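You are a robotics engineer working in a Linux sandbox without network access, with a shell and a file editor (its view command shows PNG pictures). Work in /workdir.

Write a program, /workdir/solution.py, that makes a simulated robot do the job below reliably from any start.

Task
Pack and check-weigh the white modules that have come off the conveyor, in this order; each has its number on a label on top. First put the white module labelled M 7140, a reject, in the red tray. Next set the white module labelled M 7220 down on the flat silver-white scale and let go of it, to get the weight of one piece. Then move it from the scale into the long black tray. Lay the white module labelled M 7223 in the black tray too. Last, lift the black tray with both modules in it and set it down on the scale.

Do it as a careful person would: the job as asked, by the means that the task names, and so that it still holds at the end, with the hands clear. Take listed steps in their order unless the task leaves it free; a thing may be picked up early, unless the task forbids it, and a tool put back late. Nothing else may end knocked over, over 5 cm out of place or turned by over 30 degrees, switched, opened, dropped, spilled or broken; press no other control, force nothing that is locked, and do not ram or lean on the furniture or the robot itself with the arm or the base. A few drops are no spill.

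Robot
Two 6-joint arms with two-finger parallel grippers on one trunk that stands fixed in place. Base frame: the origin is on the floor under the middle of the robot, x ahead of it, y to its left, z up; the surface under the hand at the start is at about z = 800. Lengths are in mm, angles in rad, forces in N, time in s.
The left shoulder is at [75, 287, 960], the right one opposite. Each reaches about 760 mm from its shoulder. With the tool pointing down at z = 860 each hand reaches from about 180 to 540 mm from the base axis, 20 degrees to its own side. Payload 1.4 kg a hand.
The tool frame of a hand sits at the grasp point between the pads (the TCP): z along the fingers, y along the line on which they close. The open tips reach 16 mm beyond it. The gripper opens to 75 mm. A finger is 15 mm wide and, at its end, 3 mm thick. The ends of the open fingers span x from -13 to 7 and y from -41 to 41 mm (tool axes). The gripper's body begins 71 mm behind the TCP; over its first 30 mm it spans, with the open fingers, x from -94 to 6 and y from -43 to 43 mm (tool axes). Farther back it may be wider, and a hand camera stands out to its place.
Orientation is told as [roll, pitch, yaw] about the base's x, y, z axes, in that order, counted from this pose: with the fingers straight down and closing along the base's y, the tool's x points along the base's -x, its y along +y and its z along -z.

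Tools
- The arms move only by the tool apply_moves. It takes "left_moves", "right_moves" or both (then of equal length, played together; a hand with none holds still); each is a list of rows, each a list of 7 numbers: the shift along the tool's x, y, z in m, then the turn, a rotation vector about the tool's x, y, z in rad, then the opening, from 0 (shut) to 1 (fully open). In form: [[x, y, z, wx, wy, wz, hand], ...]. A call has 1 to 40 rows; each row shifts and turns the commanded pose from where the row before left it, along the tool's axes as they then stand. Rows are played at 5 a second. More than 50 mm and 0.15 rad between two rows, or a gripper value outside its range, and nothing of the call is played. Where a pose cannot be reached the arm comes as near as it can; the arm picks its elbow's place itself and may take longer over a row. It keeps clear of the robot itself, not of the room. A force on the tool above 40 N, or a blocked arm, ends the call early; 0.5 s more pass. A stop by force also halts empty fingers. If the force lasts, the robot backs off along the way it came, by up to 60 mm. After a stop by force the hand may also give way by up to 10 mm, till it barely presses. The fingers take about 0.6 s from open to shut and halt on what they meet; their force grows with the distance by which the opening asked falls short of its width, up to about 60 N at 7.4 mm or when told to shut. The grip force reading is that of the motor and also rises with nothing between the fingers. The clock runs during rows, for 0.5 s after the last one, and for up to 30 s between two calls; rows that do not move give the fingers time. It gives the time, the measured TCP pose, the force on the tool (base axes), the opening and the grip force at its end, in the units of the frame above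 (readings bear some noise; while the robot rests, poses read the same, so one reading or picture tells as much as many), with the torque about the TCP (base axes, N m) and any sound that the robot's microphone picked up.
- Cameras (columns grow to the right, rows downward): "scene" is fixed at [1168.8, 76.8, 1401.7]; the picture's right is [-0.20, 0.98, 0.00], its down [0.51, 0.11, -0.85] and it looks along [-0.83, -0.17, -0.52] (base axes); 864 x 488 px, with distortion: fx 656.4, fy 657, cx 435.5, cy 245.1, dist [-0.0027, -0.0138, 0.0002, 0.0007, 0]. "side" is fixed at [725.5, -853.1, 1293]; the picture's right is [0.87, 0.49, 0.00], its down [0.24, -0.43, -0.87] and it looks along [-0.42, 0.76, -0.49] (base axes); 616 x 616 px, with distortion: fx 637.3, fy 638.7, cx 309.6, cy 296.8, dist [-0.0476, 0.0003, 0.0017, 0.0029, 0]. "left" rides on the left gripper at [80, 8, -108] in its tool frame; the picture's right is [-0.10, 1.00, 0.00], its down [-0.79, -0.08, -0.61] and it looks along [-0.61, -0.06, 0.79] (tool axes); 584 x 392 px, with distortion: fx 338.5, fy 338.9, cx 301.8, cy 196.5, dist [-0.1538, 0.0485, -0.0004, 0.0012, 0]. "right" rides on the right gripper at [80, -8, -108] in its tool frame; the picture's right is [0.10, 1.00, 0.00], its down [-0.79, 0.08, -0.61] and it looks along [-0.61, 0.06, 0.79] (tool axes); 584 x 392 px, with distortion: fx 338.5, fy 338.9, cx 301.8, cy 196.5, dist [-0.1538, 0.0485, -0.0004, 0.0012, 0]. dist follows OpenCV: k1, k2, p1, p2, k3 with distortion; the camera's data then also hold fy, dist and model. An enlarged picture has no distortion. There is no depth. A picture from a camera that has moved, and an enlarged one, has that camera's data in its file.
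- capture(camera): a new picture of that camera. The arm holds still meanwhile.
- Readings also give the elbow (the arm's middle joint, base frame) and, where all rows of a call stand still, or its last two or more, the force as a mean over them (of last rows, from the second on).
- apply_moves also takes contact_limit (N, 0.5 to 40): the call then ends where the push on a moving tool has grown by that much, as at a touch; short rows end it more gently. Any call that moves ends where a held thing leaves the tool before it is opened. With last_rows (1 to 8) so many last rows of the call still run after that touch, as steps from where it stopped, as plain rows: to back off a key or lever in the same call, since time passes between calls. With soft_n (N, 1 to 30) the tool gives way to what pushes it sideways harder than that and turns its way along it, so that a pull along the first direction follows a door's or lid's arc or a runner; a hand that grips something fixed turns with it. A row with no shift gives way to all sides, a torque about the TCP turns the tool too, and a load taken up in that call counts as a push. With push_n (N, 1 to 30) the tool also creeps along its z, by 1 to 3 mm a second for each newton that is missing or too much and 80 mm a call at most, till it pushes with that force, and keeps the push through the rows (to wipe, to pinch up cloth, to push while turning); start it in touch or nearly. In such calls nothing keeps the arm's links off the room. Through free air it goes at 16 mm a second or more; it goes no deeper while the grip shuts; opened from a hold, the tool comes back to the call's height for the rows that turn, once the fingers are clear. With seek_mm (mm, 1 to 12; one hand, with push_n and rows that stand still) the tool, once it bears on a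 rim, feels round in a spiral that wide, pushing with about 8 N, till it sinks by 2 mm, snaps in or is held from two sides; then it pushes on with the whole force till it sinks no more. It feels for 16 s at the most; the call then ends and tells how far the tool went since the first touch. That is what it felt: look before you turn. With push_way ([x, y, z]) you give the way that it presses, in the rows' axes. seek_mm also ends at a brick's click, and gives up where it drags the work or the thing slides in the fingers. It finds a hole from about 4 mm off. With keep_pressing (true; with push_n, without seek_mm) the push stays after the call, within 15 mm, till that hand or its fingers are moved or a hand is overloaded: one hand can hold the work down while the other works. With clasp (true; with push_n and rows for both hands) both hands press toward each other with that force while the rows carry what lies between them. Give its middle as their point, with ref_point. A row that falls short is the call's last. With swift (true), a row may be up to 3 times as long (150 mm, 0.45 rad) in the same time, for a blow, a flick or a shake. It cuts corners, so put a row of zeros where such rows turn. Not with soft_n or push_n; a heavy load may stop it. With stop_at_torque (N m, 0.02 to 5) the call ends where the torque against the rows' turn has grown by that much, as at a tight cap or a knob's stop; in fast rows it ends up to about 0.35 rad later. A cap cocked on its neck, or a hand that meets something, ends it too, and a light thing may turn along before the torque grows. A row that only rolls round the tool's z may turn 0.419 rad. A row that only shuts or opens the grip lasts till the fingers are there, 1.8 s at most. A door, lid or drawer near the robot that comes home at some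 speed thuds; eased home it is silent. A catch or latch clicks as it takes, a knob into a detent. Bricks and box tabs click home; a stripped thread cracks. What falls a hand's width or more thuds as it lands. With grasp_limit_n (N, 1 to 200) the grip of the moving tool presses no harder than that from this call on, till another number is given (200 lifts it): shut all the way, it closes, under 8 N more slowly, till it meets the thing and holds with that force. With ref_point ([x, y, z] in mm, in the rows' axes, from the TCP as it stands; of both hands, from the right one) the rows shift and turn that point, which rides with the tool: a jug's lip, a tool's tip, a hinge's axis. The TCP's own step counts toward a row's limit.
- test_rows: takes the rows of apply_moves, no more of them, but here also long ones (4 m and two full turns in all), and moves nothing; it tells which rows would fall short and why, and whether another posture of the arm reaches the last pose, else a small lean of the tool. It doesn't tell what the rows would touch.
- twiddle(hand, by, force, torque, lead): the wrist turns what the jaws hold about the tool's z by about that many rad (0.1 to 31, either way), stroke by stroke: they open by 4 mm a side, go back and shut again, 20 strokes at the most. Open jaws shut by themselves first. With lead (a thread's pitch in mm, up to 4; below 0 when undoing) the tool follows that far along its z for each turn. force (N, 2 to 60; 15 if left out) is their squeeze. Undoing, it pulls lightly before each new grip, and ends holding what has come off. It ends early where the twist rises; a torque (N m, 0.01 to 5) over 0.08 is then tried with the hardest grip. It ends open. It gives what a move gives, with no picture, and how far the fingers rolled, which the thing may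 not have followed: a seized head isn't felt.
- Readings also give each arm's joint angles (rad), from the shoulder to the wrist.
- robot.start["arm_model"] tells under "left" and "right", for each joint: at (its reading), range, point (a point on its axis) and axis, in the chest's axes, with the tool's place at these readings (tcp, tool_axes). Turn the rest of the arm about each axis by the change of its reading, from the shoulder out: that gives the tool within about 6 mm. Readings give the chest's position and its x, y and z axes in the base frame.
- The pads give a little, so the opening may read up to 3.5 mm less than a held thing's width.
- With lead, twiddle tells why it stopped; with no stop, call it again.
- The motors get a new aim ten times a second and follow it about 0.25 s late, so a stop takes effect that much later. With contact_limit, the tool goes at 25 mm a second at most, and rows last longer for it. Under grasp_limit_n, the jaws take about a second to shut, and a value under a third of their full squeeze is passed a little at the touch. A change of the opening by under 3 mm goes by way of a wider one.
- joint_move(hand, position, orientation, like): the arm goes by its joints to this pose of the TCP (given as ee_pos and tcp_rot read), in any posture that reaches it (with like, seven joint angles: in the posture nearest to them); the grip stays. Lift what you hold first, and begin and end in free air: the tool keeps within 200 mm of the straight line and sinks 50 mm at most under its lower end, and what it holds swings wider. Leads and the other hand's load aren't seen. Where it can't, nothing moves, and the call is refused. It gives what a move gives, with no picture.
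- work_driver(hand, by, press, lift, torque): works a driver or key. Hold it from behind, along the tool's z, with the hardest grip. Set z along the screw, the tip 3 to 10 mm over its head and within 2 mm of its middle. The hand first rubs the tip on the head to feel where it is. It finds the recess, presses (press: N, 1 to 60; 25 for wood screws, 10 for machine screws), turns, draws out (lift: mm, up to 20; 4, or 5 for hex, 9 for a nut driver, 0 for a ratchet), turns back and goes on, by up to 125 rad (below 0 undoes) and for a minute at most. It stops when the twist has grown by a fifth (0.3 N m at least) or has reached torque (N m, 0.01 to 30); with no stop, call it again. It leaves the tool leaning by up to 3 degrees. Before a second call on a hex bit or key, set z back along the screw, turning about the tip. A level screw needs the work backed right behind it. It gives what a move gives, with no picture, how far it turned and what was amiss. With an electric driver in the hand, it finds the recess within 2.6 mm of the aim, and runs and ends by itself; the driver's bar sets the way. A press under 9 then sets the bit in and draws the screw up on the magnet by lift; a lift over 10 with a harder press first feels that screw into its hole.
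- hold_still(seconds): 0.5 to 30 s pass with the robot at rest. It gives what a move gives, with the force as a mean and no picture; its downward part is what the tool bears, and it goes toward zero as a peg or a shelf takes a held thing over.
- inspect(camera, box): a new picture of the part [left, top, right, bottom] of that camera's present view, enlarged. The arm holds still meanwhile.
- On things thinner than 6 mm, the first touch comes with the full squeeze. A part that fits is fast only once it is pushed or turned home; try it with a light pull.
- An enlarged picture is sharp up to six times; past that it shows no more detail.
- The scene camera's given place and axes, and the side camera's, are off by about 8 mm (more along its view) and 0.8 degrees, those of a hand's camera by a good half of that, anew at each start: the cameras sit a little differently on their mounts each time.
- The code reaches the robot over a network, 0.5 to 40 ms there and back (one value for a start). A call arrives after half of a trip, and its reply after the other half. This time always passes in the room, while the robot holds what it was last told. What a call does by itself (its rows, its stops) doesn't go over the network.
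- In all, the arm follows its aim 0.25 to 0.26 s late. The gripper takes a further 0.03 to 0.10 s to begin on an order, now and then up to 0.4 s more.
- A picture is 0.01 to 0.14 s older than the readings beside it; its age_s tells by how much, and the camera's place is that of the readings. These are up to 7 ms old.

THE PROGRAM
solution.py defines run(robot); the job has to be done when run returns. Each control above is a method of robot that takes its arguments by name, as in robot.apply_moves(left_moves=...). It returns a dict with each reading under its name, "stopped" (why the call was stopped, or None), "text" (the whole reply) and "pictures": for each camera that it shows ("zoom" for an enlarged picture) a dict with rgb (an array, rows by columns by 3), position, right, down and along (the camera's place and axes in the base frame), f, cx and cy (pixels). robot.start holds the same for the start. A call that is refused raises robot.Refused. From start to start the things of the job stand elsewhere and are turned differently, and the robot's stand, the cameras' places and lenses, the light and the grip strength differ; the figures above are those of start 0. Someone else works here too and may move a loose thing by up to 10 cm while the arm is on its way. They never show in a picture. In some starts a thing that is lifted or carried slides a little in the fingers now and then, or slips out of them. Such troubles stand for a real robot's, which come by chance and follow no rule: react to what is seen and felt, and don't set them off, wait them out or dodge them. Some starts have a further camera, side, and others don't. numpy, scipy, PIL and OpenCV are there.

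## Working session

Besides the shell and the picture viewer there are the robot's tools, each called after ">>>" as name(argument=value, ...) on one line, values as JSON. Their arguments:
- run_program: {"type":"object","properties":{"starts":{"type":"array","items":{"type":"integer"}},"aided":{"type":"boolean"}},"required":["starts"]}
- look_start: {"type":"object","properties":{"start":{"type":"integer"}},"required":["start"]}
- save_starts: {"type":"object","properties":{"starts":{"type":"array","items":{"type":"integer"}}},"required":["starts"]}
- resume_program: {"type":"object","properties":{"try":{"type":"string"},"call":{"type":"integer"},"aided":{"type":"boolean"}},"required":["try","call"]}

Start 0 reads:
t: 0.0
left_ee_pos: [253.4, 99.8, 1026.8]
left_tcp_rot: [-0.016, -0.003, -0.003]
left_contact_force: [0.7, -0.1, 0.6]
left_moment: [-0.02, 0.01, 0.02]
left_grip_width: 75.1
left_grasp_force: 0.0
left_joint angles: [0.696, 0.15, 0.0, 1.477, 1.501, 1.56, 0.695]
left_elbow: [103.5, 262.3, 1222.6]
right_ee_pos: [280.8, -178.7, 1023.2]
right_tcp_rot: [0.009, 0.002, 0.002]
right_contact_force: [-0.7, -0.3, 0.0]
right_moment: [0.01, 0.01, 0.0]
right_grip_width: 75.0
right_grasp_force: 0.0
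right_joint angles: [0.426, 0.082, 0.0, 1.569, 1.489, 1.562, 0.424]
right_elbow: [99.2, -284.1, 1223.7]
chest position: [-0.1, -0.1, 960.1]
chest axes: [[1.0, -0.0002, 0.0], [0.0002, 1.0, 0.0], [0.0, 0.0, 1.0]]
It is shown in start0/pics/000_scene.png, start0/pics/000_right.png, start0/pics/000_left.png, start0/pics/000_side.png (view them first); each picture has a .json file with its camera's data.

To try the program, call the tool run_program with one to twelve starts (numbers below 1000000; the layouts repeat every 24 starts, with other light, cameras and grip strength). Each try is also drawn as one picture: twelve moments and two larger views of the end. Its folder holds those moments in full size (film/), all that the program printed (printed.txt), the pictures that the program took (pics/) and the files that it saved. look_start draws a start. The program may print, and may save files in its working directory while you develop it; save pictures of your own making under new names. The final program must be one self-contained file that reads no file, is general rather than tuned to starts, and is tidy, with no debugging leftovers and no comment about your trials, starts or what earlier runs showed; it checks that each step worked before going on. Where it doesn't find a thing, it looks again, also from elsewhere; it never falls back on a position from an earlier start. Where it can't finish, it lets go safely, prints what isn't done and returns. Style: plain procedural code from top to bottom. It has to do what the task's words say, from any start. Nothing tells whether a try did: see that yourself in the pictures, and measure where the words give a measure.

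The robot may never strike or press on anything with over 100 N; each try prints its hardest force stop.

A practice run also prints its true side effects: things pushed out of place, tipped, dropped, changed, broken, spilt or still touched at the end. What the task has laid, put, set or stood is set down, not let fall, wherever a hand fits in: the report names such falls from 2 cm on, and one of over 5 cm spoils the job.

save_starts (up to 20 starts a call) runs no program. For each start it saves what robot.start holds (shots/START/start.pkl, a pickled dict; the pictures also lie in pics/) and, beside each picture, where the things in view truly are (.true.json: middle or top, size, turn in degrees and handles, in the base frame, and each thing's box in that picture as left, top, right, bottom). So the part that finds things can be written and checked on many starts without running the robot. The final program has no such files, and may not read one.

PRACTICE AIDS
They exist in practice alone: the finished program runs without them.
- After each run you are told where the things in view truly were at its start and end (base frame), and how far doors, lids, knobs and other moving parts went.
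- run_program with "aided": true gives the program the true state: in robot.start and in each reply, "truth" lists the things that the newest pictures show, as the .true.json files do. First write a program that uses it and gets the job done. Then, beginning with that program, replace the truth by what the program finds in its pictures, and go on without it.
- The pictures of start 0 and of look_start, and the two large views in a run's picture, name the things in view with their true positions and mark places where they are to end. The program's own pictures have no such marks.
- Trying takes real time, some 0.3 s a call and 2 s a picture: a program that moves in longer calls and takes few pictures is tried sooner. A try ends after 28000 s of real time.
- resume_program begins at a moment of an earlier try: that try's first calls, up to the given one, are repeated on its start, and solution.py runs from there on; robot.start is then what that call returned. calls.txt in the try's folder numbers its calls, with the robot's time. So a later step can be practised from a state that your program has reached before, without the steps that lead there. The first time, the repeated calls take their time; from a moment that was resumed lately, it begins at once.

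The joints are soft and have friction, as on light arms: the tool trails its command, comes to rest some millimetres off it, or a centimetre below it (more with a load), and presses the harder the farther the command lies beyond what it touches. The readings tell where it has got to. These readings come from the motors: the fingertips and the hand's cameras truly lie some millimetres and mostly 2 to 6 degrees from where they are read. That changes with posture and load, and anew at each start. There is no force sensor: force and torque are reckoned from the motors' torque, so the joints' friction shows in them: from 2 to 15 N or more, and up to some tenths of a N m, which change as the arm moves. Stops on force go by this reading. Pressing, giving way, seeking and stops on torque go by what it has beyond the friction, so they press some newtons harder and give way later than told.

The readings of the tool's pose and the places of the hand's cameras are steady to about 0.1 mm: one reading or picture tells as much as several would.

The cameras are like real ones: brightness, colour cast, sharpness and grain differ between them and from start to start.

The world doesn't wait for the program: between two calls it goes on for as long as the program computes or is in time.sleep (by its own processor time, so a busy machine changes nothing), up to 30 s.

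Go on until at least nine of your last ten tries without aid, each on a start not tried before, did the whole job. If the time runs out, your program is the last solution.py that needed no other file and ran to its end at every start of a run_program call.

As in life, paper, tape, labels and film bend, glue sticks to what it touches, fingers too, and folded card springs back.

```bash
cd /workdir; ls -laR . | head -50; cat start0/pics/*.json; nproc; free -g; python3 -c "import cv2, numpy, scipy, PIL; print(cv2.__version__, numpy.__version__, scipy.__version__, PIL.__version__)"; python3 --version
```

```text
.:
total 16
drwxr-xr-x  4 agent agent 4096 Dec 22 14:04 .
drwxr-xr-x 22 root  root  4096 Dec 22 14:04 ..
drwxr-xr-x  2 agent agent 4096 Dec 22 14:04 pics
drwxr-xr-x  3 agent agent 4096 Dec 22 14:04 start0

./pics:
total 8
drwxr-xr-x 2 agent agent 4096 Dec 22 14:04 .
drwxr-xr-x 4 agent agent 4096 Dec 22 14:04 ..

./start0:
total 12
drwxr-xr-x 3 agent agent 4096 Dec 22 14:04 .
drwxr-xr-x 4 agent agent 4096 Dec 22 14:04 ..
drwxr-xr-x 2 agent agent 4096 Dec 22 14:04 pics

./start0/pics:
total 1528
drwxr-xr-x 2 agent agent   4096 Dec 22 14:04 .
drwxr-xr-x 3 agent agent   4096 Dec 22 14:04 ..
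-rw-r--r-- 1 agent agent    277 Jan  1  1970 000_left.json
-rw-r--r-- 1 agent agent 285231 Jan  1  1970 000_left.png
-rw-r--r-- 1 agent agent    276 Jan  1  1970 000_right.json
-rw-r--r-- 1 agent agent 294541 Jan  1  1970 000_right.png
-rw-r--r-- 1 agent agent    275 Jan  1  1970 000_scene.json
-rw-r--r-- 1 agent agent 508698 Jan  1  1970 000_scene.png
-rw-r--r-- 1 agent agent    274 Jan  1  1970 000_side.json
-rw-r--r-- 1 agent agent 446114 Jan  1  1970 000_side.png
{"position": [172.8, 108.7, 1134.1], "right": [0.1012, 0.9947, -0.0153], "down": [0.7852, -0.0704, 0.6152], "along": [0.6108, -0.0743, -0.7882], "f": 338.5, "cx": 301.8, "cy": 196.5, "fy": 338.9, "dist": [-0.1538, 0.0485, -0.0004, 0.0012, 0], "model": "radial", "age_s": 0.049}{"position": [200.1, -187.7, 1131.1], "right": [-0.0983, 0.9951, 0.0094], "down": [0.7889, 0.0722, 0.6102], "along": [0.6067, 0.0674, -0.7921], "f": 338.5, "cx": 301.8, "cy": 196.5, "fy": 338.9, "dist": [-0.1538, 0.0485, -0.0004, 0.0012, 0], "model": "radial", "age_s": 0.031}{"position": [1168.8, 76.8, 1401.7], "right": [-0.2007, 0.9796, 0.0], "down": [0.5138, 0.1053, -0.8514], "along": [-0.8341, -0.1709, -0.5245], "f": 656.4, "cx": 435.5, "cy": 245.1, "fy": 657.0, "dist": [-0.0027, -0.0138, 0.0002, 0.0007, 0], "model": "radial", "age_s": 0.064}{"position": [725.5, -853.1, 1293.0], "right": [0.8737, 0.4865, 0.0], "down": [0.2395, -0.4301, -0.8705], "along": [-0.4235, 0.7605, -0.4922], "f": 637.3, "cx": 309.6, "cy": 296.8, "fy": 638.7, "dist": [-0.0476, 0.0003, 0.0017, 0.0029, 0], "model": "radial", "age_s": 0.063}2
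               total        used        free      shared  buff/cache   available
Mem:               3           0           3           0           0           3
Swap:              0           0           0
4.12.0 2.3.5 1.16.1 12.3.0
Python 3.13.15
```

View /workdir/start0/pics/000_scene.png

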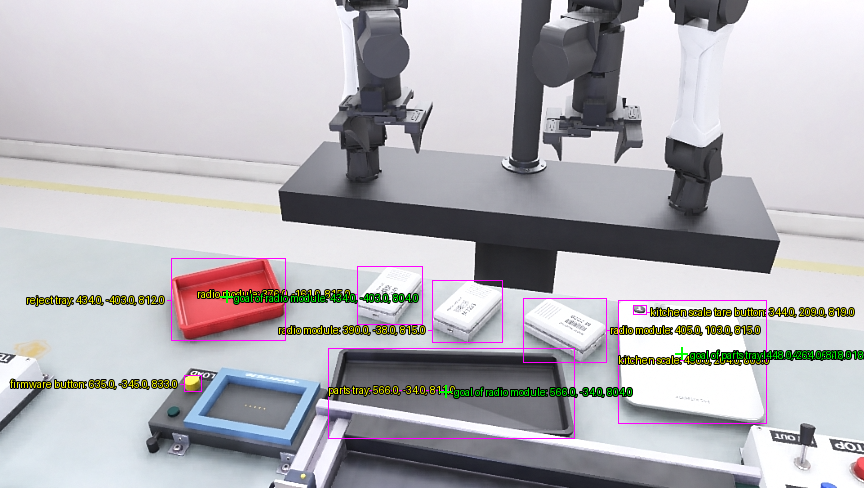

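View /workdir/start0/pics/000_right.png

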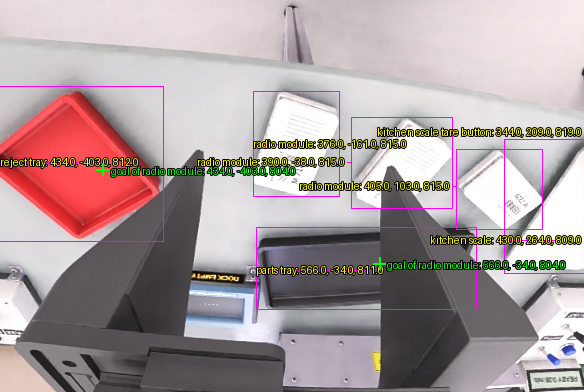

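View /workdir/start0/pics/000_left.png

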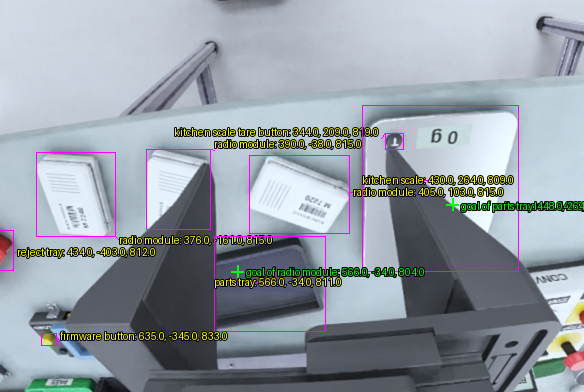

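View /workdir/start0/pics/000_side.png

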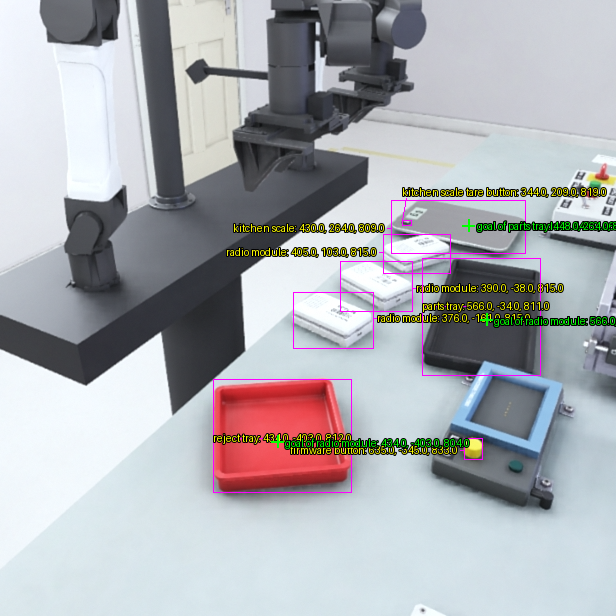

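>>> save_starts(starts=[0,1,2,3,4,5,6,7,8,9,10,11,12,13,14,15,16,17,18,19])

```text
shots/0: start.pkl, pics/000_scene.true.json, pics/000_right.true.json, pics/000_left.true.json, pics/000_side.true.json
shots/1: start.pkl, pics/000_scene.true.json, pics/000_right.true.json, pics/000_left.true.json, pics/000_side.true.json
shots/2: start.pkl, pics/000_scene.true.json, pics/000_right.true.json, pics/000_left.true.json, pics/000_side.true.json
shots/3: start.pkl, pics/000_scene.true.json, pics/000_right.true.json, pics/000_left.true.json, pics/000_side.true.json
shots/4: start.pkl, pics/000_scene.true.json, pics/000_right.true.json, pics/000_left.true.json, pics/000_side.true.json
shots/5: start.pkl, pics/000_scene.true.json, pics/000_right.true.json, pics/000_left.true.json, pics/000_side.true.json
shots/6: start.pkl, pics/000_scene.true.json, pics/000_right.true.json, pics/000_left.true.json, pics/000_side.true.json
shots/7: start.pkl, pics/000_scene.true.json, pics/000_right.true.json, pics/000_left.true.json, pics/000_side.true.json
shots/8: start.pkl, pics/000_scene.true.json, pics/000_right.true.json, pics/000_left.true.json, pics/000_side.true.json
shots/9: start.pkl, pics/000_scene.true.json, pics/000_right.true.json, pics/000_left.true.json, pics/000_side.true.json
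shots/10: start.pkl, pics/000_scene.true.json, pics/000_right.true.json, pics/000_left.true.json, pics/000_side.true.json
shots/11: start.pkl, pics/000_scene.true.json, pics/000_right.true.json, pics/000_left.true.json, pics/000_side.true.json
shots/12: start.pkl, pics/000_scene.true.json, pics/000_right.true.json, pics/000_left.true.json, pics/000_side.true.json
shots/13: start.pkl, pics/000_scene.true.json, pics/000_right.true.json, pics/000_left.true.json, pics/000_side.true.json
shots/14: start.pkl, pics/000_scene.true.json, pics/000_right.true.json, pics/000_left.true.json, pics/000_side.true.json
shots/15: start.pkl, pics/000_scene.true.json, pics/000_right.true.json, pics/000_left.true.json, pics/000_side.true.json
shots/16: start.pkl, pics/000_scene.true.json, pics/000_right.true.json, pics/000_left.true.json, pics/000_side.true.json
shots/17: start.pkl, pics/000_scene.true.json, pics/000_right.true.json, pics/000_left.true.json, pics/000_side.true.json
shots/18: start.pkl, pics/000_scene.true.json, pics/000_right.true.json, pics/000_left.true.json, pics/000_side.true.json
shots/19: start.pkl, pics/000_scene.true.json, pics/000_right.true.json, pics/000_left.true.json, pics/000_side.true.json
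```

>>> save_starts(starts=[20,21,22,23,24,25,26,27,28,29,30,31,32,33,34,35,36,37,38,39])

```text
shots/20: start.pkl, pics/000_scene.true.json, pics/000_right.true.json, pics/000_left.true.json, pics/000_side.true.json
shots/21: start.pkl, pics/000_scene.true.json, pics/000_right.true.json, pics/000_left.true.json, pics/000_side.true.json
shots/22: start.pkl, pics/000_scene.true.json, pics/000_right.true.json, pics/000_left.true.json, pics/000_side.true.json
shots/23: start.pkl, pics/000_scene.true.json, pics/000_right.true.json, pics/000_left.true.json, pics/000_side.true.json
shots/24: start.pkl, pics/000_scene.true.json, pics/000_right.true.json, pics/000_left.true.json, pics/000_side.true.json
shots/25: start.pkl, pics/000_scene.true.json, pics/000_right.true.json, pics/000_left.true.json, pics/000_side.true.json
shots/26: start.pkl, pics/000_scene.true.json, pics/000_right.true.json, pics/000_left.true.json, pics/000_side.true.json
shots/27: start.pkl, pics/000_scene.true.json, pics/000_right.true.json, pics/000_left.true.json, pics/000_side.true.json
shots/28: start.pkl, pics/000_scene.true.json, pics/000_right.true.json, pics/000_left.true.json, pics/000_side.true.json
shots/29: start.pkl, pics/000_scene.true.json, pics/000_right.true.json, pics/000_left.true.json, pics/000_side.true.json
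shots/30: start.pkl, pics/000_scene.true.json, pics/000_right.true.json, pics/000_left.true.json, pics/000_side.true.json
shots/31: start.pkl, pics/000_scene.true.json, pics/000_right.true.json, pics/000_left.true.json, pics/000_side.true.json
shots/32: start.pkl, pics/000_scene.true.json, pics/000_right.true.json, pics/000_left.true.json, pics/000_side.true.json
shots/33: start.pkl, pics/000_scene.true.json, pics/000_right.true.json, pics/000_left.true.json, pics/000_side.true.json
shots/34: start.pkl, pics/000_scene.true.json, pics/000_right.true.json, pics/000_left.true.json, pics/000_side.true.json
shots/35: start.pkl, pics/000_scene.true.json, pics/000_right.true.json, pics/000_left.true.json, pics/000_side.true.json
shots/36: start.pkl, pics/000_scene.true.json, pics/000_right.true.json, pics/000_left.true.json, pics/000_side.true.json
shots/37: start.pkl, pics/000_scene.true.json, pics/000_right.true.json, pics/000_left.true.json, pics/000_side.true.json
shots/38: start.pkl, pics/000_scene.true.json, pics/000_right.true.json, pics/000_left.true.json, pics/000_side.true.json
shots/39: start.pkl, pics/000_scene.true.json, pics/000_right.true.json, pics/000_left.true.json, pics/000_side.true.json
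```

```bash
cd /workdir; ls shots/0 shots/0/pics; cat shots/0/pics/000_scene.true.json; echo; python3 -c "
import pickle
d=pickle.load(open('shots/0/start.pkl','rb'))
for k,v in d.items():
    if k=='pictures':
        for c,p in v.items():
            print(c,{a:(b.shape if a=='rgb' else b) for a,b in p.items()})
    else: print(k, repr(v))
"
```

```text
shots/0:
pics
start.pkl

shots/0/pics:
000_left.json
000_left.png
000_left.true.json
000_right.json
000_right.png
000_right.true.json
000_scene.json
000_scene.png
000_scene.true.json
000_side.json
000_side.png
000_side.true.json
{"time_s": 0.0, "things": [{"name": "radio module", "centre": [376.0, -161.0, 815.0], "size": [100.0, 62.0, 30.0], "yaw": 169.0, "tilt": 0, "foot_top_z": [800.0, 830.0], "box": [357, 266, 422, 324]}, {"name": "red reject tray", "top": [434.0, -403.0, 804.0], "size": [135.0, 125.0], "yaw": -54.0}, {"name": "radio module", "centre": [405.0, 103.0, 815.0], "size": [100.0, 62.0, 30.0], "yaw": -121.0, "tilt": 0, "foot_top_z": [800.0, 830.0], "box": [523, 298, 606, 362]}, {"name": "kitchen scale pan", "top": [448.0, 264.0, 818.0], "size": [146.0, 140.0], "yaw": -90.0}, {"name": "black parts tray", "top": [566.0, -34.0, 804.0], "size": [280.0, 125.0], "yaw": 100.0}, {"name": "radio module", "centre": [390.0, -38.0, 815.0], "size": [100.0, 62.0, 30.0], "yaw": 158.0, "tilt": 0, "foot_top_z": [800.0, 830.0], "box": [432, 280, 502, 342]}, {"name": "parts tray", "centre": [566.0, -34.0, 811.0], "size": [290.0, 135.0, 22.0], "yaw": 100.0, "tilt": 0, "foot_top_z": [800.0, 822.0], "box": [328, 348, 574, 438]}, {"name": "kitchen scale tare button", "centre": [344.0, 209.0, 819.0], "handles": [[344.0, 209.0, 821.0]], "moves": "slides", "axis": [0.0, 0.0, -1.0], "now": -0.0, "shut_open": [0.0, 2.0], "box": [633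, 305, 646, 314]}, {"name": "kitchen scale", "centre": [430.0, 264.0, 809.0], "size": [170.0, 220.0, 18.0], "yaw": -90.0, "tilt": 0, "foot_top_z": [800.0, 818.0], "box": [618, 300, 766, 423]}, {"name": "reject tray", "centre": [434.0, -403.0, 812.0], "size": [145.0, 135.0, 25.0], "yaw": -54.0, "tilt": 0, "foot_top_z": [800.0, 825.0], "box": [171, 258, 285, 340]}, {"name": "firmware button", "centre": [635.0, -345.0, 833.0], "handles": [[635.0, -345.0, 839.0]], "moves": "slides", "axis": [0.0, 0.0, -1.0], "now": -0.0, "shut_open": [0.0, 4.0], "box": [184, 375, 201, 391]}]}
stopped None
text 't: 0.0\nleft_ee_pos: [253.4, 99.8, 1026.8]\nleft_tcp_rot: [-0.016, -0.003, -0.003]\nleft_contact_force: [0.7, -0.1, 0.6]\nleft_moment: [-0.02, 0.01, 0.02]\nleft_grip_width: 75.1\nleft_grasp_force: 0.0\nleft_joint angles: [0.696, 0.15, 0.0, 1.477, 1.501, 1.56, 0.695]\nleft_elbow: [103.5, 262.3, 1222.6]\nright_ee_pos: [280.8, -178.7, 1023.2]\nright_tcp_rot: [0.009, 0.002, 0.002]\nright_contact_force: [-0.7, -0.3, 0.0]\nright_moment: [0.01, 0.01, 0.0]\nright_grip_width: 75.0\nright_grasp_force: 0.0\nright_joint angles: [0.426, 0.082, 0.0, 1.569, 1.489, 1.562, 0.424]\nright_elbow: [99.2, -284.1, 1223.7]\nchest position: [-0.1, -0.1, 960.1]\nchest axes: [[1.0, -0.0002, 0.0], [0.0002, 1.0, 0.0], [0.0, 0.0, 1.0]]'
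t 0.0
left_ee_pos [253.4, 99.8, 1026.8]
left_tcp_rot [-0.016, -0.003, -0.003]
left_contact_force [0.7, -0.1, 0.6]
left_moment [-0.02, 0.01, 0.02]
left_grip_width 75.1
left_grasp_force 0.0
left_joint angles [0.696, 0.15, 0.0, 1.477, 1.501, 1.56, 0.695]
left_elbow [103.5, 262.3, 1222.6]
right_ee_pos [280.8, -178.7, 1023.2]
right_tcp_rot [0.009, 0.002, 0.002]
right_contact_force [-0.7, -0.3, 0.0]
right_moment [0.01, 0.01, 0.0]
right_grip_width 75.0
right_grasp_force 0.0
right_joint angles [0.426, 0.082, 0.0, 1.569, 1.489, 1.562, 0.424]
right_elbow [99.2, -284.1, 1223.7]
chest position [-0.1, -0.1, 960.1]
chest axes [[1.0, -0.0002, 0.0], [0.0002, 1.0, 0.0], [0.0, 0.0, 1.0]]
scene {'position': array([1168.8,   76.8, 1401.7]), 'right': array([-0.2007,  0.9796,  0.    ]), 'down': array([ 0.5138,  0.1053, -0.8514]), 'along': array([-0.8341, -0.1709, -0.5245]), 'f': 656.4, 'cx': 435.5, 'cy': 245.1, 'fy': 657.0, 'dist': array([-0.0027, -0.0138,  0.0002,  0.0007,  0.    ]), 'model': 'radial', 'age_s': 0.064, 'rgb': (488, 864, 3)}
right {'position': array([ 200.1, -187.7, 1131.1]), 'right': array([-0.0983,  0.9951,  0.0094]), 'down': array([0.7889, 0.0722, 0.6102]), 'along': array([ 0.6067,  0.0674, -0.7921]), 'f': 338.5, 'cx': 301.8, 'cy': 196.5, 'fy': 338.9, 'dist': array([-0.1538,  0.0485, -0.0004,  0.0012,  0.    ]), 'model': 'radial', 'age_s': 0.031, 'rgb': (392, 584, 3)}
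left {'position': array([ 172.8,  108.7, 1134.1]), 'right': array([ 0.1012,  0.9947, -0.0153]), 'down': array([ 0.7852, -0.0704,  0.6152]), 'along': array([ 0.6108, -0.0743, -0.7882]), 'f': 338.5, 'cx': 301.8, 'cy': 196.5, 'fy': 338.9, 'dist': array([-0.1538,  0.0485, -0.0004,  0.0012,  0.    ]), 'model': 'radial', 'age_s': 0.049, 'rgb': (392, 584, 3)}
side {'position': array([ 725.5, -853.1, 1293. ]), 'right': array([0.8737, 0.4865, 0.    ]), 'down': array([ 0.2395, -0.4301, -0.8705]), 'along': array([-0.4235,  0.7605, -0.4922]), 'f': 637.3, 'cx': 309.6, 'cy': 296.8, 'fy': 638.7, 'dist': array([-0.0476,  0.0003,  0.0017,  0.0029,  0.    ]), 'model': 'radial', 'age_s': 0.063, 'rgb': (616, 616, 3)}
arm_model {'left': {'at': [0.69621, 0.14992, 0.0, 1.47655, 1.50168, 1.56102, 0.69377], 'range': [[-2.58309, 3.01942], [-1.53589, 2.05949], [0.0, 0.0], [0.03491, 3.05433], [-1.53589, 1.53589], [0.03491, 3.10669], [-2.05949, 2.05949]], 'point': [[60.0, 300.0, -40.9], [75.3, 287.2, 0.0], [75.3, 287.2, 0.0], [105.6, 261.8, 261.0], [295.8, 102.8, 307.3], [326.9, 76.9, 233.8], [296.8, 101.6, 198.0]], 'axis': [[0.0, 0.0, -1.0], [0.6414, 0.7672, 0.0], [0.0, 0.0, 0.0], [0.6414, 0.7672, 0.0], [0.6414, 0.7672, 0.0], [0.7672, -0.6413, 0.0135], [-0.0041, 0.0162, 0.9999]], 'slides': [False, False, False, False, False, False, False], 'tcp': [253.3, 99.6, 66.9], 'tool_axes': [[-1.0, 0.0025, -0.0041], [0.0026, 0.9999, -0.0162], [0.0041, -0.0162, -0.9999]]}, 'right': {'at': [0.42551, 0.08238, 0.0, 1.56835, 1.48877, 1.56259, 0.42342], 'range': [[-2.58309, 3.01942], [-1.53589, 2.05949], [0.0, 0.0], [0.03491, 3.05433], [-1.53589, 1.53589], [0.03491, 3.10669], [-2.05949, 2.05949]], 'point': [[60.0, -300.0, -40.9], [78.2, -291.7, 0.0], [78.2, -291.7, 0.0], [98.0, -282.8, 263.1], [324.8, -180.0, 303.4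], [360.9, -163.6, 229.5], [324.9, -179.6, 194.1]], 'axis': [[0.0, 0.0, 1.0], [-0.4128, 0.9108, 0.0], [0.0, 0.0, 0.0], [-0.4128, 0.9108, 0.0], [-0.4128, 0.9108, 0.0], [-0.9108, -0.4128, -0.0022], [-0.0014, 0.0084, -1.0]], 'slides': [False, False, False, False, False, False, False], 'tcp': [280.7, -178.6, 63.1], 'tool_axes': [[-1.0, -0.0021, 0.0014], [-0.0021, 1.0, 0.0084], [-0.0014, 0.0084, -1.0]]}}
```

```bash
cd /workdir; cat > summ.py <<'E'
import json,pickle,sys
for s in range(40):
    t=json.load(open(f'shots/{s}/pics/000_scene.true.json'))['things']
    d=pickle.load(open(f'shots/{s}/start.pkl','rb'))
    o=[]
    for x in sorted(t,key=lambda x:x['name']):
        if 'centre' in x and 'size' in x:
            o.append(f"{x['name'][:6]}({x['centre'][0]:.0f},{x['centre'][1]:.0f},{x['foot_top_z'][0]:.0f};{x['yaw']:.0f})"+('' if s else str(x['size'])))
    print(s,' '.join(o), list(d['pictures']), d['chest position'], set(tuple(x['size']) for x in t if 'size' in x) if s<6 else '')
E
python3 summ.py; python3 - <<'E'
from PIL import Image
for k in range(2):
    W=Image.new('RGB',(864*3,488*4))
    for i in range(12):
        W.paste(Image.open(f'/workdir/shots/{k*12+i}/pics/000_scene.png'),((i%3)*864,(i//3)*488))
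    W.save(f'/workdir/pics/m{k}.png')
E
```

```text
0 kitche(430,264,800;-90)[170.0, 220.0, 18.0] parts (566,-34,800;100)[290.0, 135.0, 22.0] radio (376,-161,800;169)[100.0, 62.0, 30.0] radio (405,103,800;-121)[100.0, 62.0, 30.0] radio (390,-38,800;158)[100.0, 62.0, 30.0] reject(434,-403,800;-54)[145.0, 135.0, 25.0] ['scene', 'right', 'left', 'side'] [-0.1, -0.1, 960.1] {(145.0, 135.0, 25.0), (280.0, 125.0), (170.0, 220.0, 18.0), (100.0, 62.0, 30.0), (146.0, 140.0), (290.0, 135.0, 22.0), (135.0, 125.0)}
1 kitche(480,218,800;-90) parts (586,-67,800;91) radio (405,-381,800;-69) radio (431,47,800;-107) radio (438,-98,800;144) reject(552,-359,800;104) ['scene', 'right', 'left', 'side'] [0.1, 0.1, 959.9] {(145.0, 135.0, 25.0), (280.0, 125.0), (170.0, 220.0, 18.0), (100.0, 62.0, 30.0), (146.0, 140.0), (290.0, 135.0, 22.0), (135.0, 125.0)}
2 kitche(480,300,800;-90) parts (603,-31,800;91) radio (420,-273,800;-5) radio (384,103,800;90) radio (447,-32,800;-102) reject(564,-292,800;-90) ['scene', 'right', 'left', 'side'] [0.0, 0.2, 960.0] {(145.0, 135.0, 25.0), (280.0, 125.0), (170.0, 220.0, 18.0), (100.0, 62.0, 30.0), (146.0, 140.0), (290.0, 135.0, 22.0), (135.0, 125.0)}
3 kitche(530,305,800;-90) parts (630,5,800;-90) radio (441,-256,800;-109) radio (488,122,800;16) radio (494,-76,800;-16) ['scene', 'right', 'left', 'side'] [-0.1, -0.0, 959.8] {(280.0, 125.0), (170.0, 220.0, 18.0), (100.0, 62.0, 30.0), (146.0, 140.0), (290.0, 135.0, 22.0), (135.0, 125.0)}
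4 kitche(530,443,800;-90) parts (630,143,800;-90) radio (436,-144,800;-114) radio (463,213,800;-104) radio (480,93,800;0) ['scene', 'right', 'left', 'side'] [0.0, -0.0, 960.1] {(280.0, 125.0), (170.0, 220.0, 18.0), (100.0, 62.0, 30.0), (146.0, 140.0), (290.0, 135.0, 22.0), (135.0, 125.0)}
5 kitche(507,280,800;-90) parts (643,-25,800;-69) radio (440,-209,800;-80) radio (432,112,800;109) radio (435,-18,800;-100) reject(527,-367,800;16) ['scene', 'right', 'left', 'side'] [-0.1, 0.0, 960.0] {(145.0, 135.0, 25.0), (280.0, 125.0), (170.0, 220.0, 18.0), (100.0, 62.0, 30.0), (146.0, 140.0), (290.0, 135.0, 22.0), (135.0, 125.0)}
6 kitche(480,215,800;-90) parts (580,-85,800;-90) radio (440,-246,800;89) radio (422,23,800;12) radio (435,-92,800;-105) reject(501,-398,800;-1) ['scene', 'right', 'left', 'side'] [-0.1, -0.1, 959.9] 
7 kitche(430,407,800;-90) parts (563,100,800;99) radio (391,-163,800;98) radio (341,210,800;-77) radio (395,30,800;34) reject(510,-153,800;-90) ['scene', 'right', 'left', 'side'] [0.1, -0.1, 959.9] 
8 kitche(480,281,800;-90) parts (619,22,800;-113) radio (426,-179,800;-29) radio (399,118,800;177) radio (413,-50,800;-40) reject(538,-378,800;125) ['scene', 'right', 'left', 'side'] [-0.0, -0.1, 960.0] 
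9 kitche(480,269,800;-90) parts (608,-31,800;-90) radio (422,-287,800;110) radio (391,96,800;79) radio (431,-37,800;64) reject(561,-317,800;83) ['scene', 'right', 'left', 'side'] [-0.1, 0.1, 959.9] 
10 kitche(449,330,800;-90) parts (616,31,800;40) radio (399,-170,800;0) radio (383,150,800;107) radio (414,5,800;92) reject(462,-314,800;-112) ['scene', 'right', 'left', 'side'] [0.0, -0.2, 960.0] 
11 kitche(448,330,800;-90) parts (548,30,800;-90) radio (399,-128,800;86) radio (397,148,800;-170) radio (416,22,800;-80) reject(513,-294,800;3) ['scene', 'right', 'left', 'side'] [0.0, 0.2, 959.9] 
12 kitche(480,362,800;-90) parts (580,62,800;-90) radio (404,-252,800;160) radio (401,115,800;146) radio (430,12,800;0) reject(559,-187,800;94) ['scene', 'right', 'left', 'side'] [-0.0, 0.0, 960.0] 
13 kitche(480,230,800;-90) parts (634,-90,800;81) radio (418,-253,800;163) radio (428,42,800;156) radio (456,-115,800;95) reject(453,-412,800;-156) ['scene', 'right', 'left', 'side'] [-0.0, -0.1, 960.1] 
14 kitche(530,379,800;-90) parts (630,79,800;-90) radio (476,-76,800;-75) radio (505,209,800;95) radio (483,63,800;-121) reject(524,-294,800;-128) ['scene', 'right', 'left', 'side'] [-0.0, -0.0, 959.8] 
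15 kitche(430,224,800;-90) parts (533,-107,800;-99) radio (365,-324,800;-6) radio (378,70,800;-82) radio (378,-87,800;59) reject(504,-350,800;177) ['scene', 'right', 'left', 'side'] [-0.1, 0.2, 960.0] 
16 kitche(480,265,800;-90) parts (596,-73,800;-105) radio (411,-259,800;164) radio (425,29,800;-77) radio (425,-101,800;-85) reject(557,-402,800;11) ['scene', 'right', 'left', 'side'] [-0.1, -0.0, 959.9] 
17 kitche(430,291,800;-90) parts (577,7,800;79) radio (335,-200,800;-80) radio (339,90,800;-55) radio (388,-39,800;82) reject(472,-377,800;-31) ['scene', 'right', 'left', 'side'] [-0.0, 0.1, 960.0] 
18 kitche(480,405,800;-90) parts (580,105,800;-90) radio (427,-131,800;-2) radio (419,208,800;-139) radio (444,51,800;-65) reject(560,-155,800;-90) ['scene', 'right', 'left', 'side'] [-0.1, -0.1, 960.0] 
19 kitche(480,157,800;-90) parts (577,-133,800;-90) radio (406,-417,800;-66) radio (432,-20,800;-157) radio (432,-144,800;-20) reject(556,-413,800;-8) ['scene', 'right', 'left', 'side'] [0.1, 0.0, 960.1] 
20 kitche(480,236,800;-90) parts (580,-64,800;-90) radio (408,-325,800;17) radio (387,44,800;-86) radio (444,-82,800;56) reject(560,-324,800;-90) ['scene', 'right', 'left', 'side'] [0.1, -0.2, 960.1] 
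21 kitche(530,427,800;-90) parts (651,140,800;93) radio (484,-90,800;-96) radio (464,206,800;105) radio (501,69,800;-81) reject(593,-180,800;96) ['scene', 'right', 'left', 'side'] [-0.0, 0.0, 959.9] 
22 kitche(430,356,800;-90) parts (530,56,800;-90) radio (377,-190,800;121) radio (393,149,800;6) radio (390,11,800;107) reject(535,-194,800;177) ['scene', 'right', 'left', 'side'] [0.2, 0.2, 960.0] 
23 kitche(480,255,800;-90) parts (589,-60,800;-102) radio (411,-343,800;-164) radio (430,76,800;-113) radio (407,-70,800;135) reject(560,-305,800;-90) ['scene', 'right', 'left', 'side'] [-0.1, -0.1, 960.1] 
24 kitche(430,264,800;-90) parts (566,-34,800;100) radio (376,-161,800;169) radio (405,103,800;-121) radio (390,-38,800;158) reject(434,-403,800;-54) ['scene', 'right', 'left', 'side'] [0.0, 0.0, 960.0] 
25 kitche(480,218,800;-90) parts (586,-67,800;91) radio (405,-381,800;-69) radio (431,47,800;-107) radio (438,-98,800;144) reject(552,-359,800;104) ['scene', 'right', 'left', 'side'] [-0.1, -0.0, 960.0] 
26 kitche(480,300,800;-90) parts (603,-31,800;91) radio (420,-273,800;-5) radio (384,103,800;90) radio (447,-32,800;-102) reject(564,-292,800;-90) ['scene', 'right', 'left', 'side'] [-0.2, -0.2, 960.1] 
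27 kitche(530,305,800;-90) parts (630,5,800;-90) radio (441,-256,800;-109) radio (488,122,800;16) radio (494,-76,800;-16) reject(608,-273,800;-94) ['scene', 'right', 'left', 'side'] [-0.0, 0.0, 959.9] 
28 kitche(530,443,800;-90) parts (630,143,800;-90) radio (436,-144,800;-114) radio (463,213,800;-104) radio (480,93,800;0) ['scene', 'right', 'left', 'side'] [-0.1, 0.0, 959.9] 
29 kitche(507,280,800;-90) parts (643,-25,800;-69) radio (440,-209,800;-80) radio (432,112,800;109) radio (435,-18,800;-100) reject(527,-367,800;16) ['scene', 'right', 'left', 'side'] [-0.1, 0.1, 960.0] 
30 kitche(480,215,800;-90) parts (580,-85,800;-90) radio (440,-246,800;89) radio (422,23,800;12) radio (435,-92,800;-105) reject(501,-398,800;-1) ['scene', 'right', 'left', 'side'] [0.1, 0.0, 960.0] 
31 kitche(430,407,800;-90) parts (563,100,800;99) radio (391,-163,800;98) radio (341,210,800;-77) radio (395,30,800;34) reject(510,-153,800;-90) ['scene', 'right', 'left', 'side'] [-0.2, 0.1, 960.0] 
32 kitche(480,281,800;-90) parts (619,22,800;-113) radio (426,-179,800;-29) radio (399,118,800;177) radio (413,-50,800;-40) reject(538,-378,800;125) ['scene', 'right', 'left', 'side'] [-0.1, -0.1, 959.9] 
33 kitche(480,269,800;-90) parts (608,-31,800;-90) radio (422,-287,800;110) radio (391,96,800;79) radio (431,-37,800;64) reject(561,-317,800;83) ['scene', 'right', 'left', 'side'] [0.1, -0.0, 959.9] 
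34 kitche(449,330,800;-90) parts (616,31,800;39) radio (399,-170,800;0) radio (383,150,800;107) radio (414,5,800;92) reject(462,-314,800;-112) ['scene', 'right', 'left', 'side'] [-0.1, -0.1, 960.0] 
35 kitche(448,330,800;-90) parts (548,30,800;-90) radio (399,-128,800;86) radio (397,148,800;-170) radio (416,22,800;-80) reject(513,-294,800;3) ['scene', 'right', 'left', 'side'] [0.0, -0.0, 960.0] 
36 kitche(480,362,800;-90) parts (580,62,800;-90) radio (404,-252,800;160) radio (401,115,800;146) radio (430,12,800;0) reject(559,-187,800;94) ['scene', 'right', 'left', 'side'] [-0.2, -0.1, 959.9] 
37 kitche(480,230,800;-90) parts (634,-90,800;81) radio (418,-253,800;163) radio (428,42,800;156) radio (456,-115,800;95) reject(453,-412,800;-156) ['scene', 'right', 'left', 'side'] [-0.1, -0.1, 959.9] 
38 kitche(530,379,800;-90) parts (630,79,800;-90) radio (476,-76,800;-75) radio (505,209,800;95) radio (483,63,800;-121) reject(524,-294,800;-128) ['scene', 'right', 'left', 'side'] [-0.0, -0.2, 960.2] 
39 kitche(430,224,800;-90) parts (533,-107,800;-99) radio (365,-324,800;-6) radio (378,70,800;-82) radio (378,-87,800;59) reject(504,-350,800;177) ['scene', 'right', 'left', 'side'] [-0.1, -0.1, 960.0] 
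```

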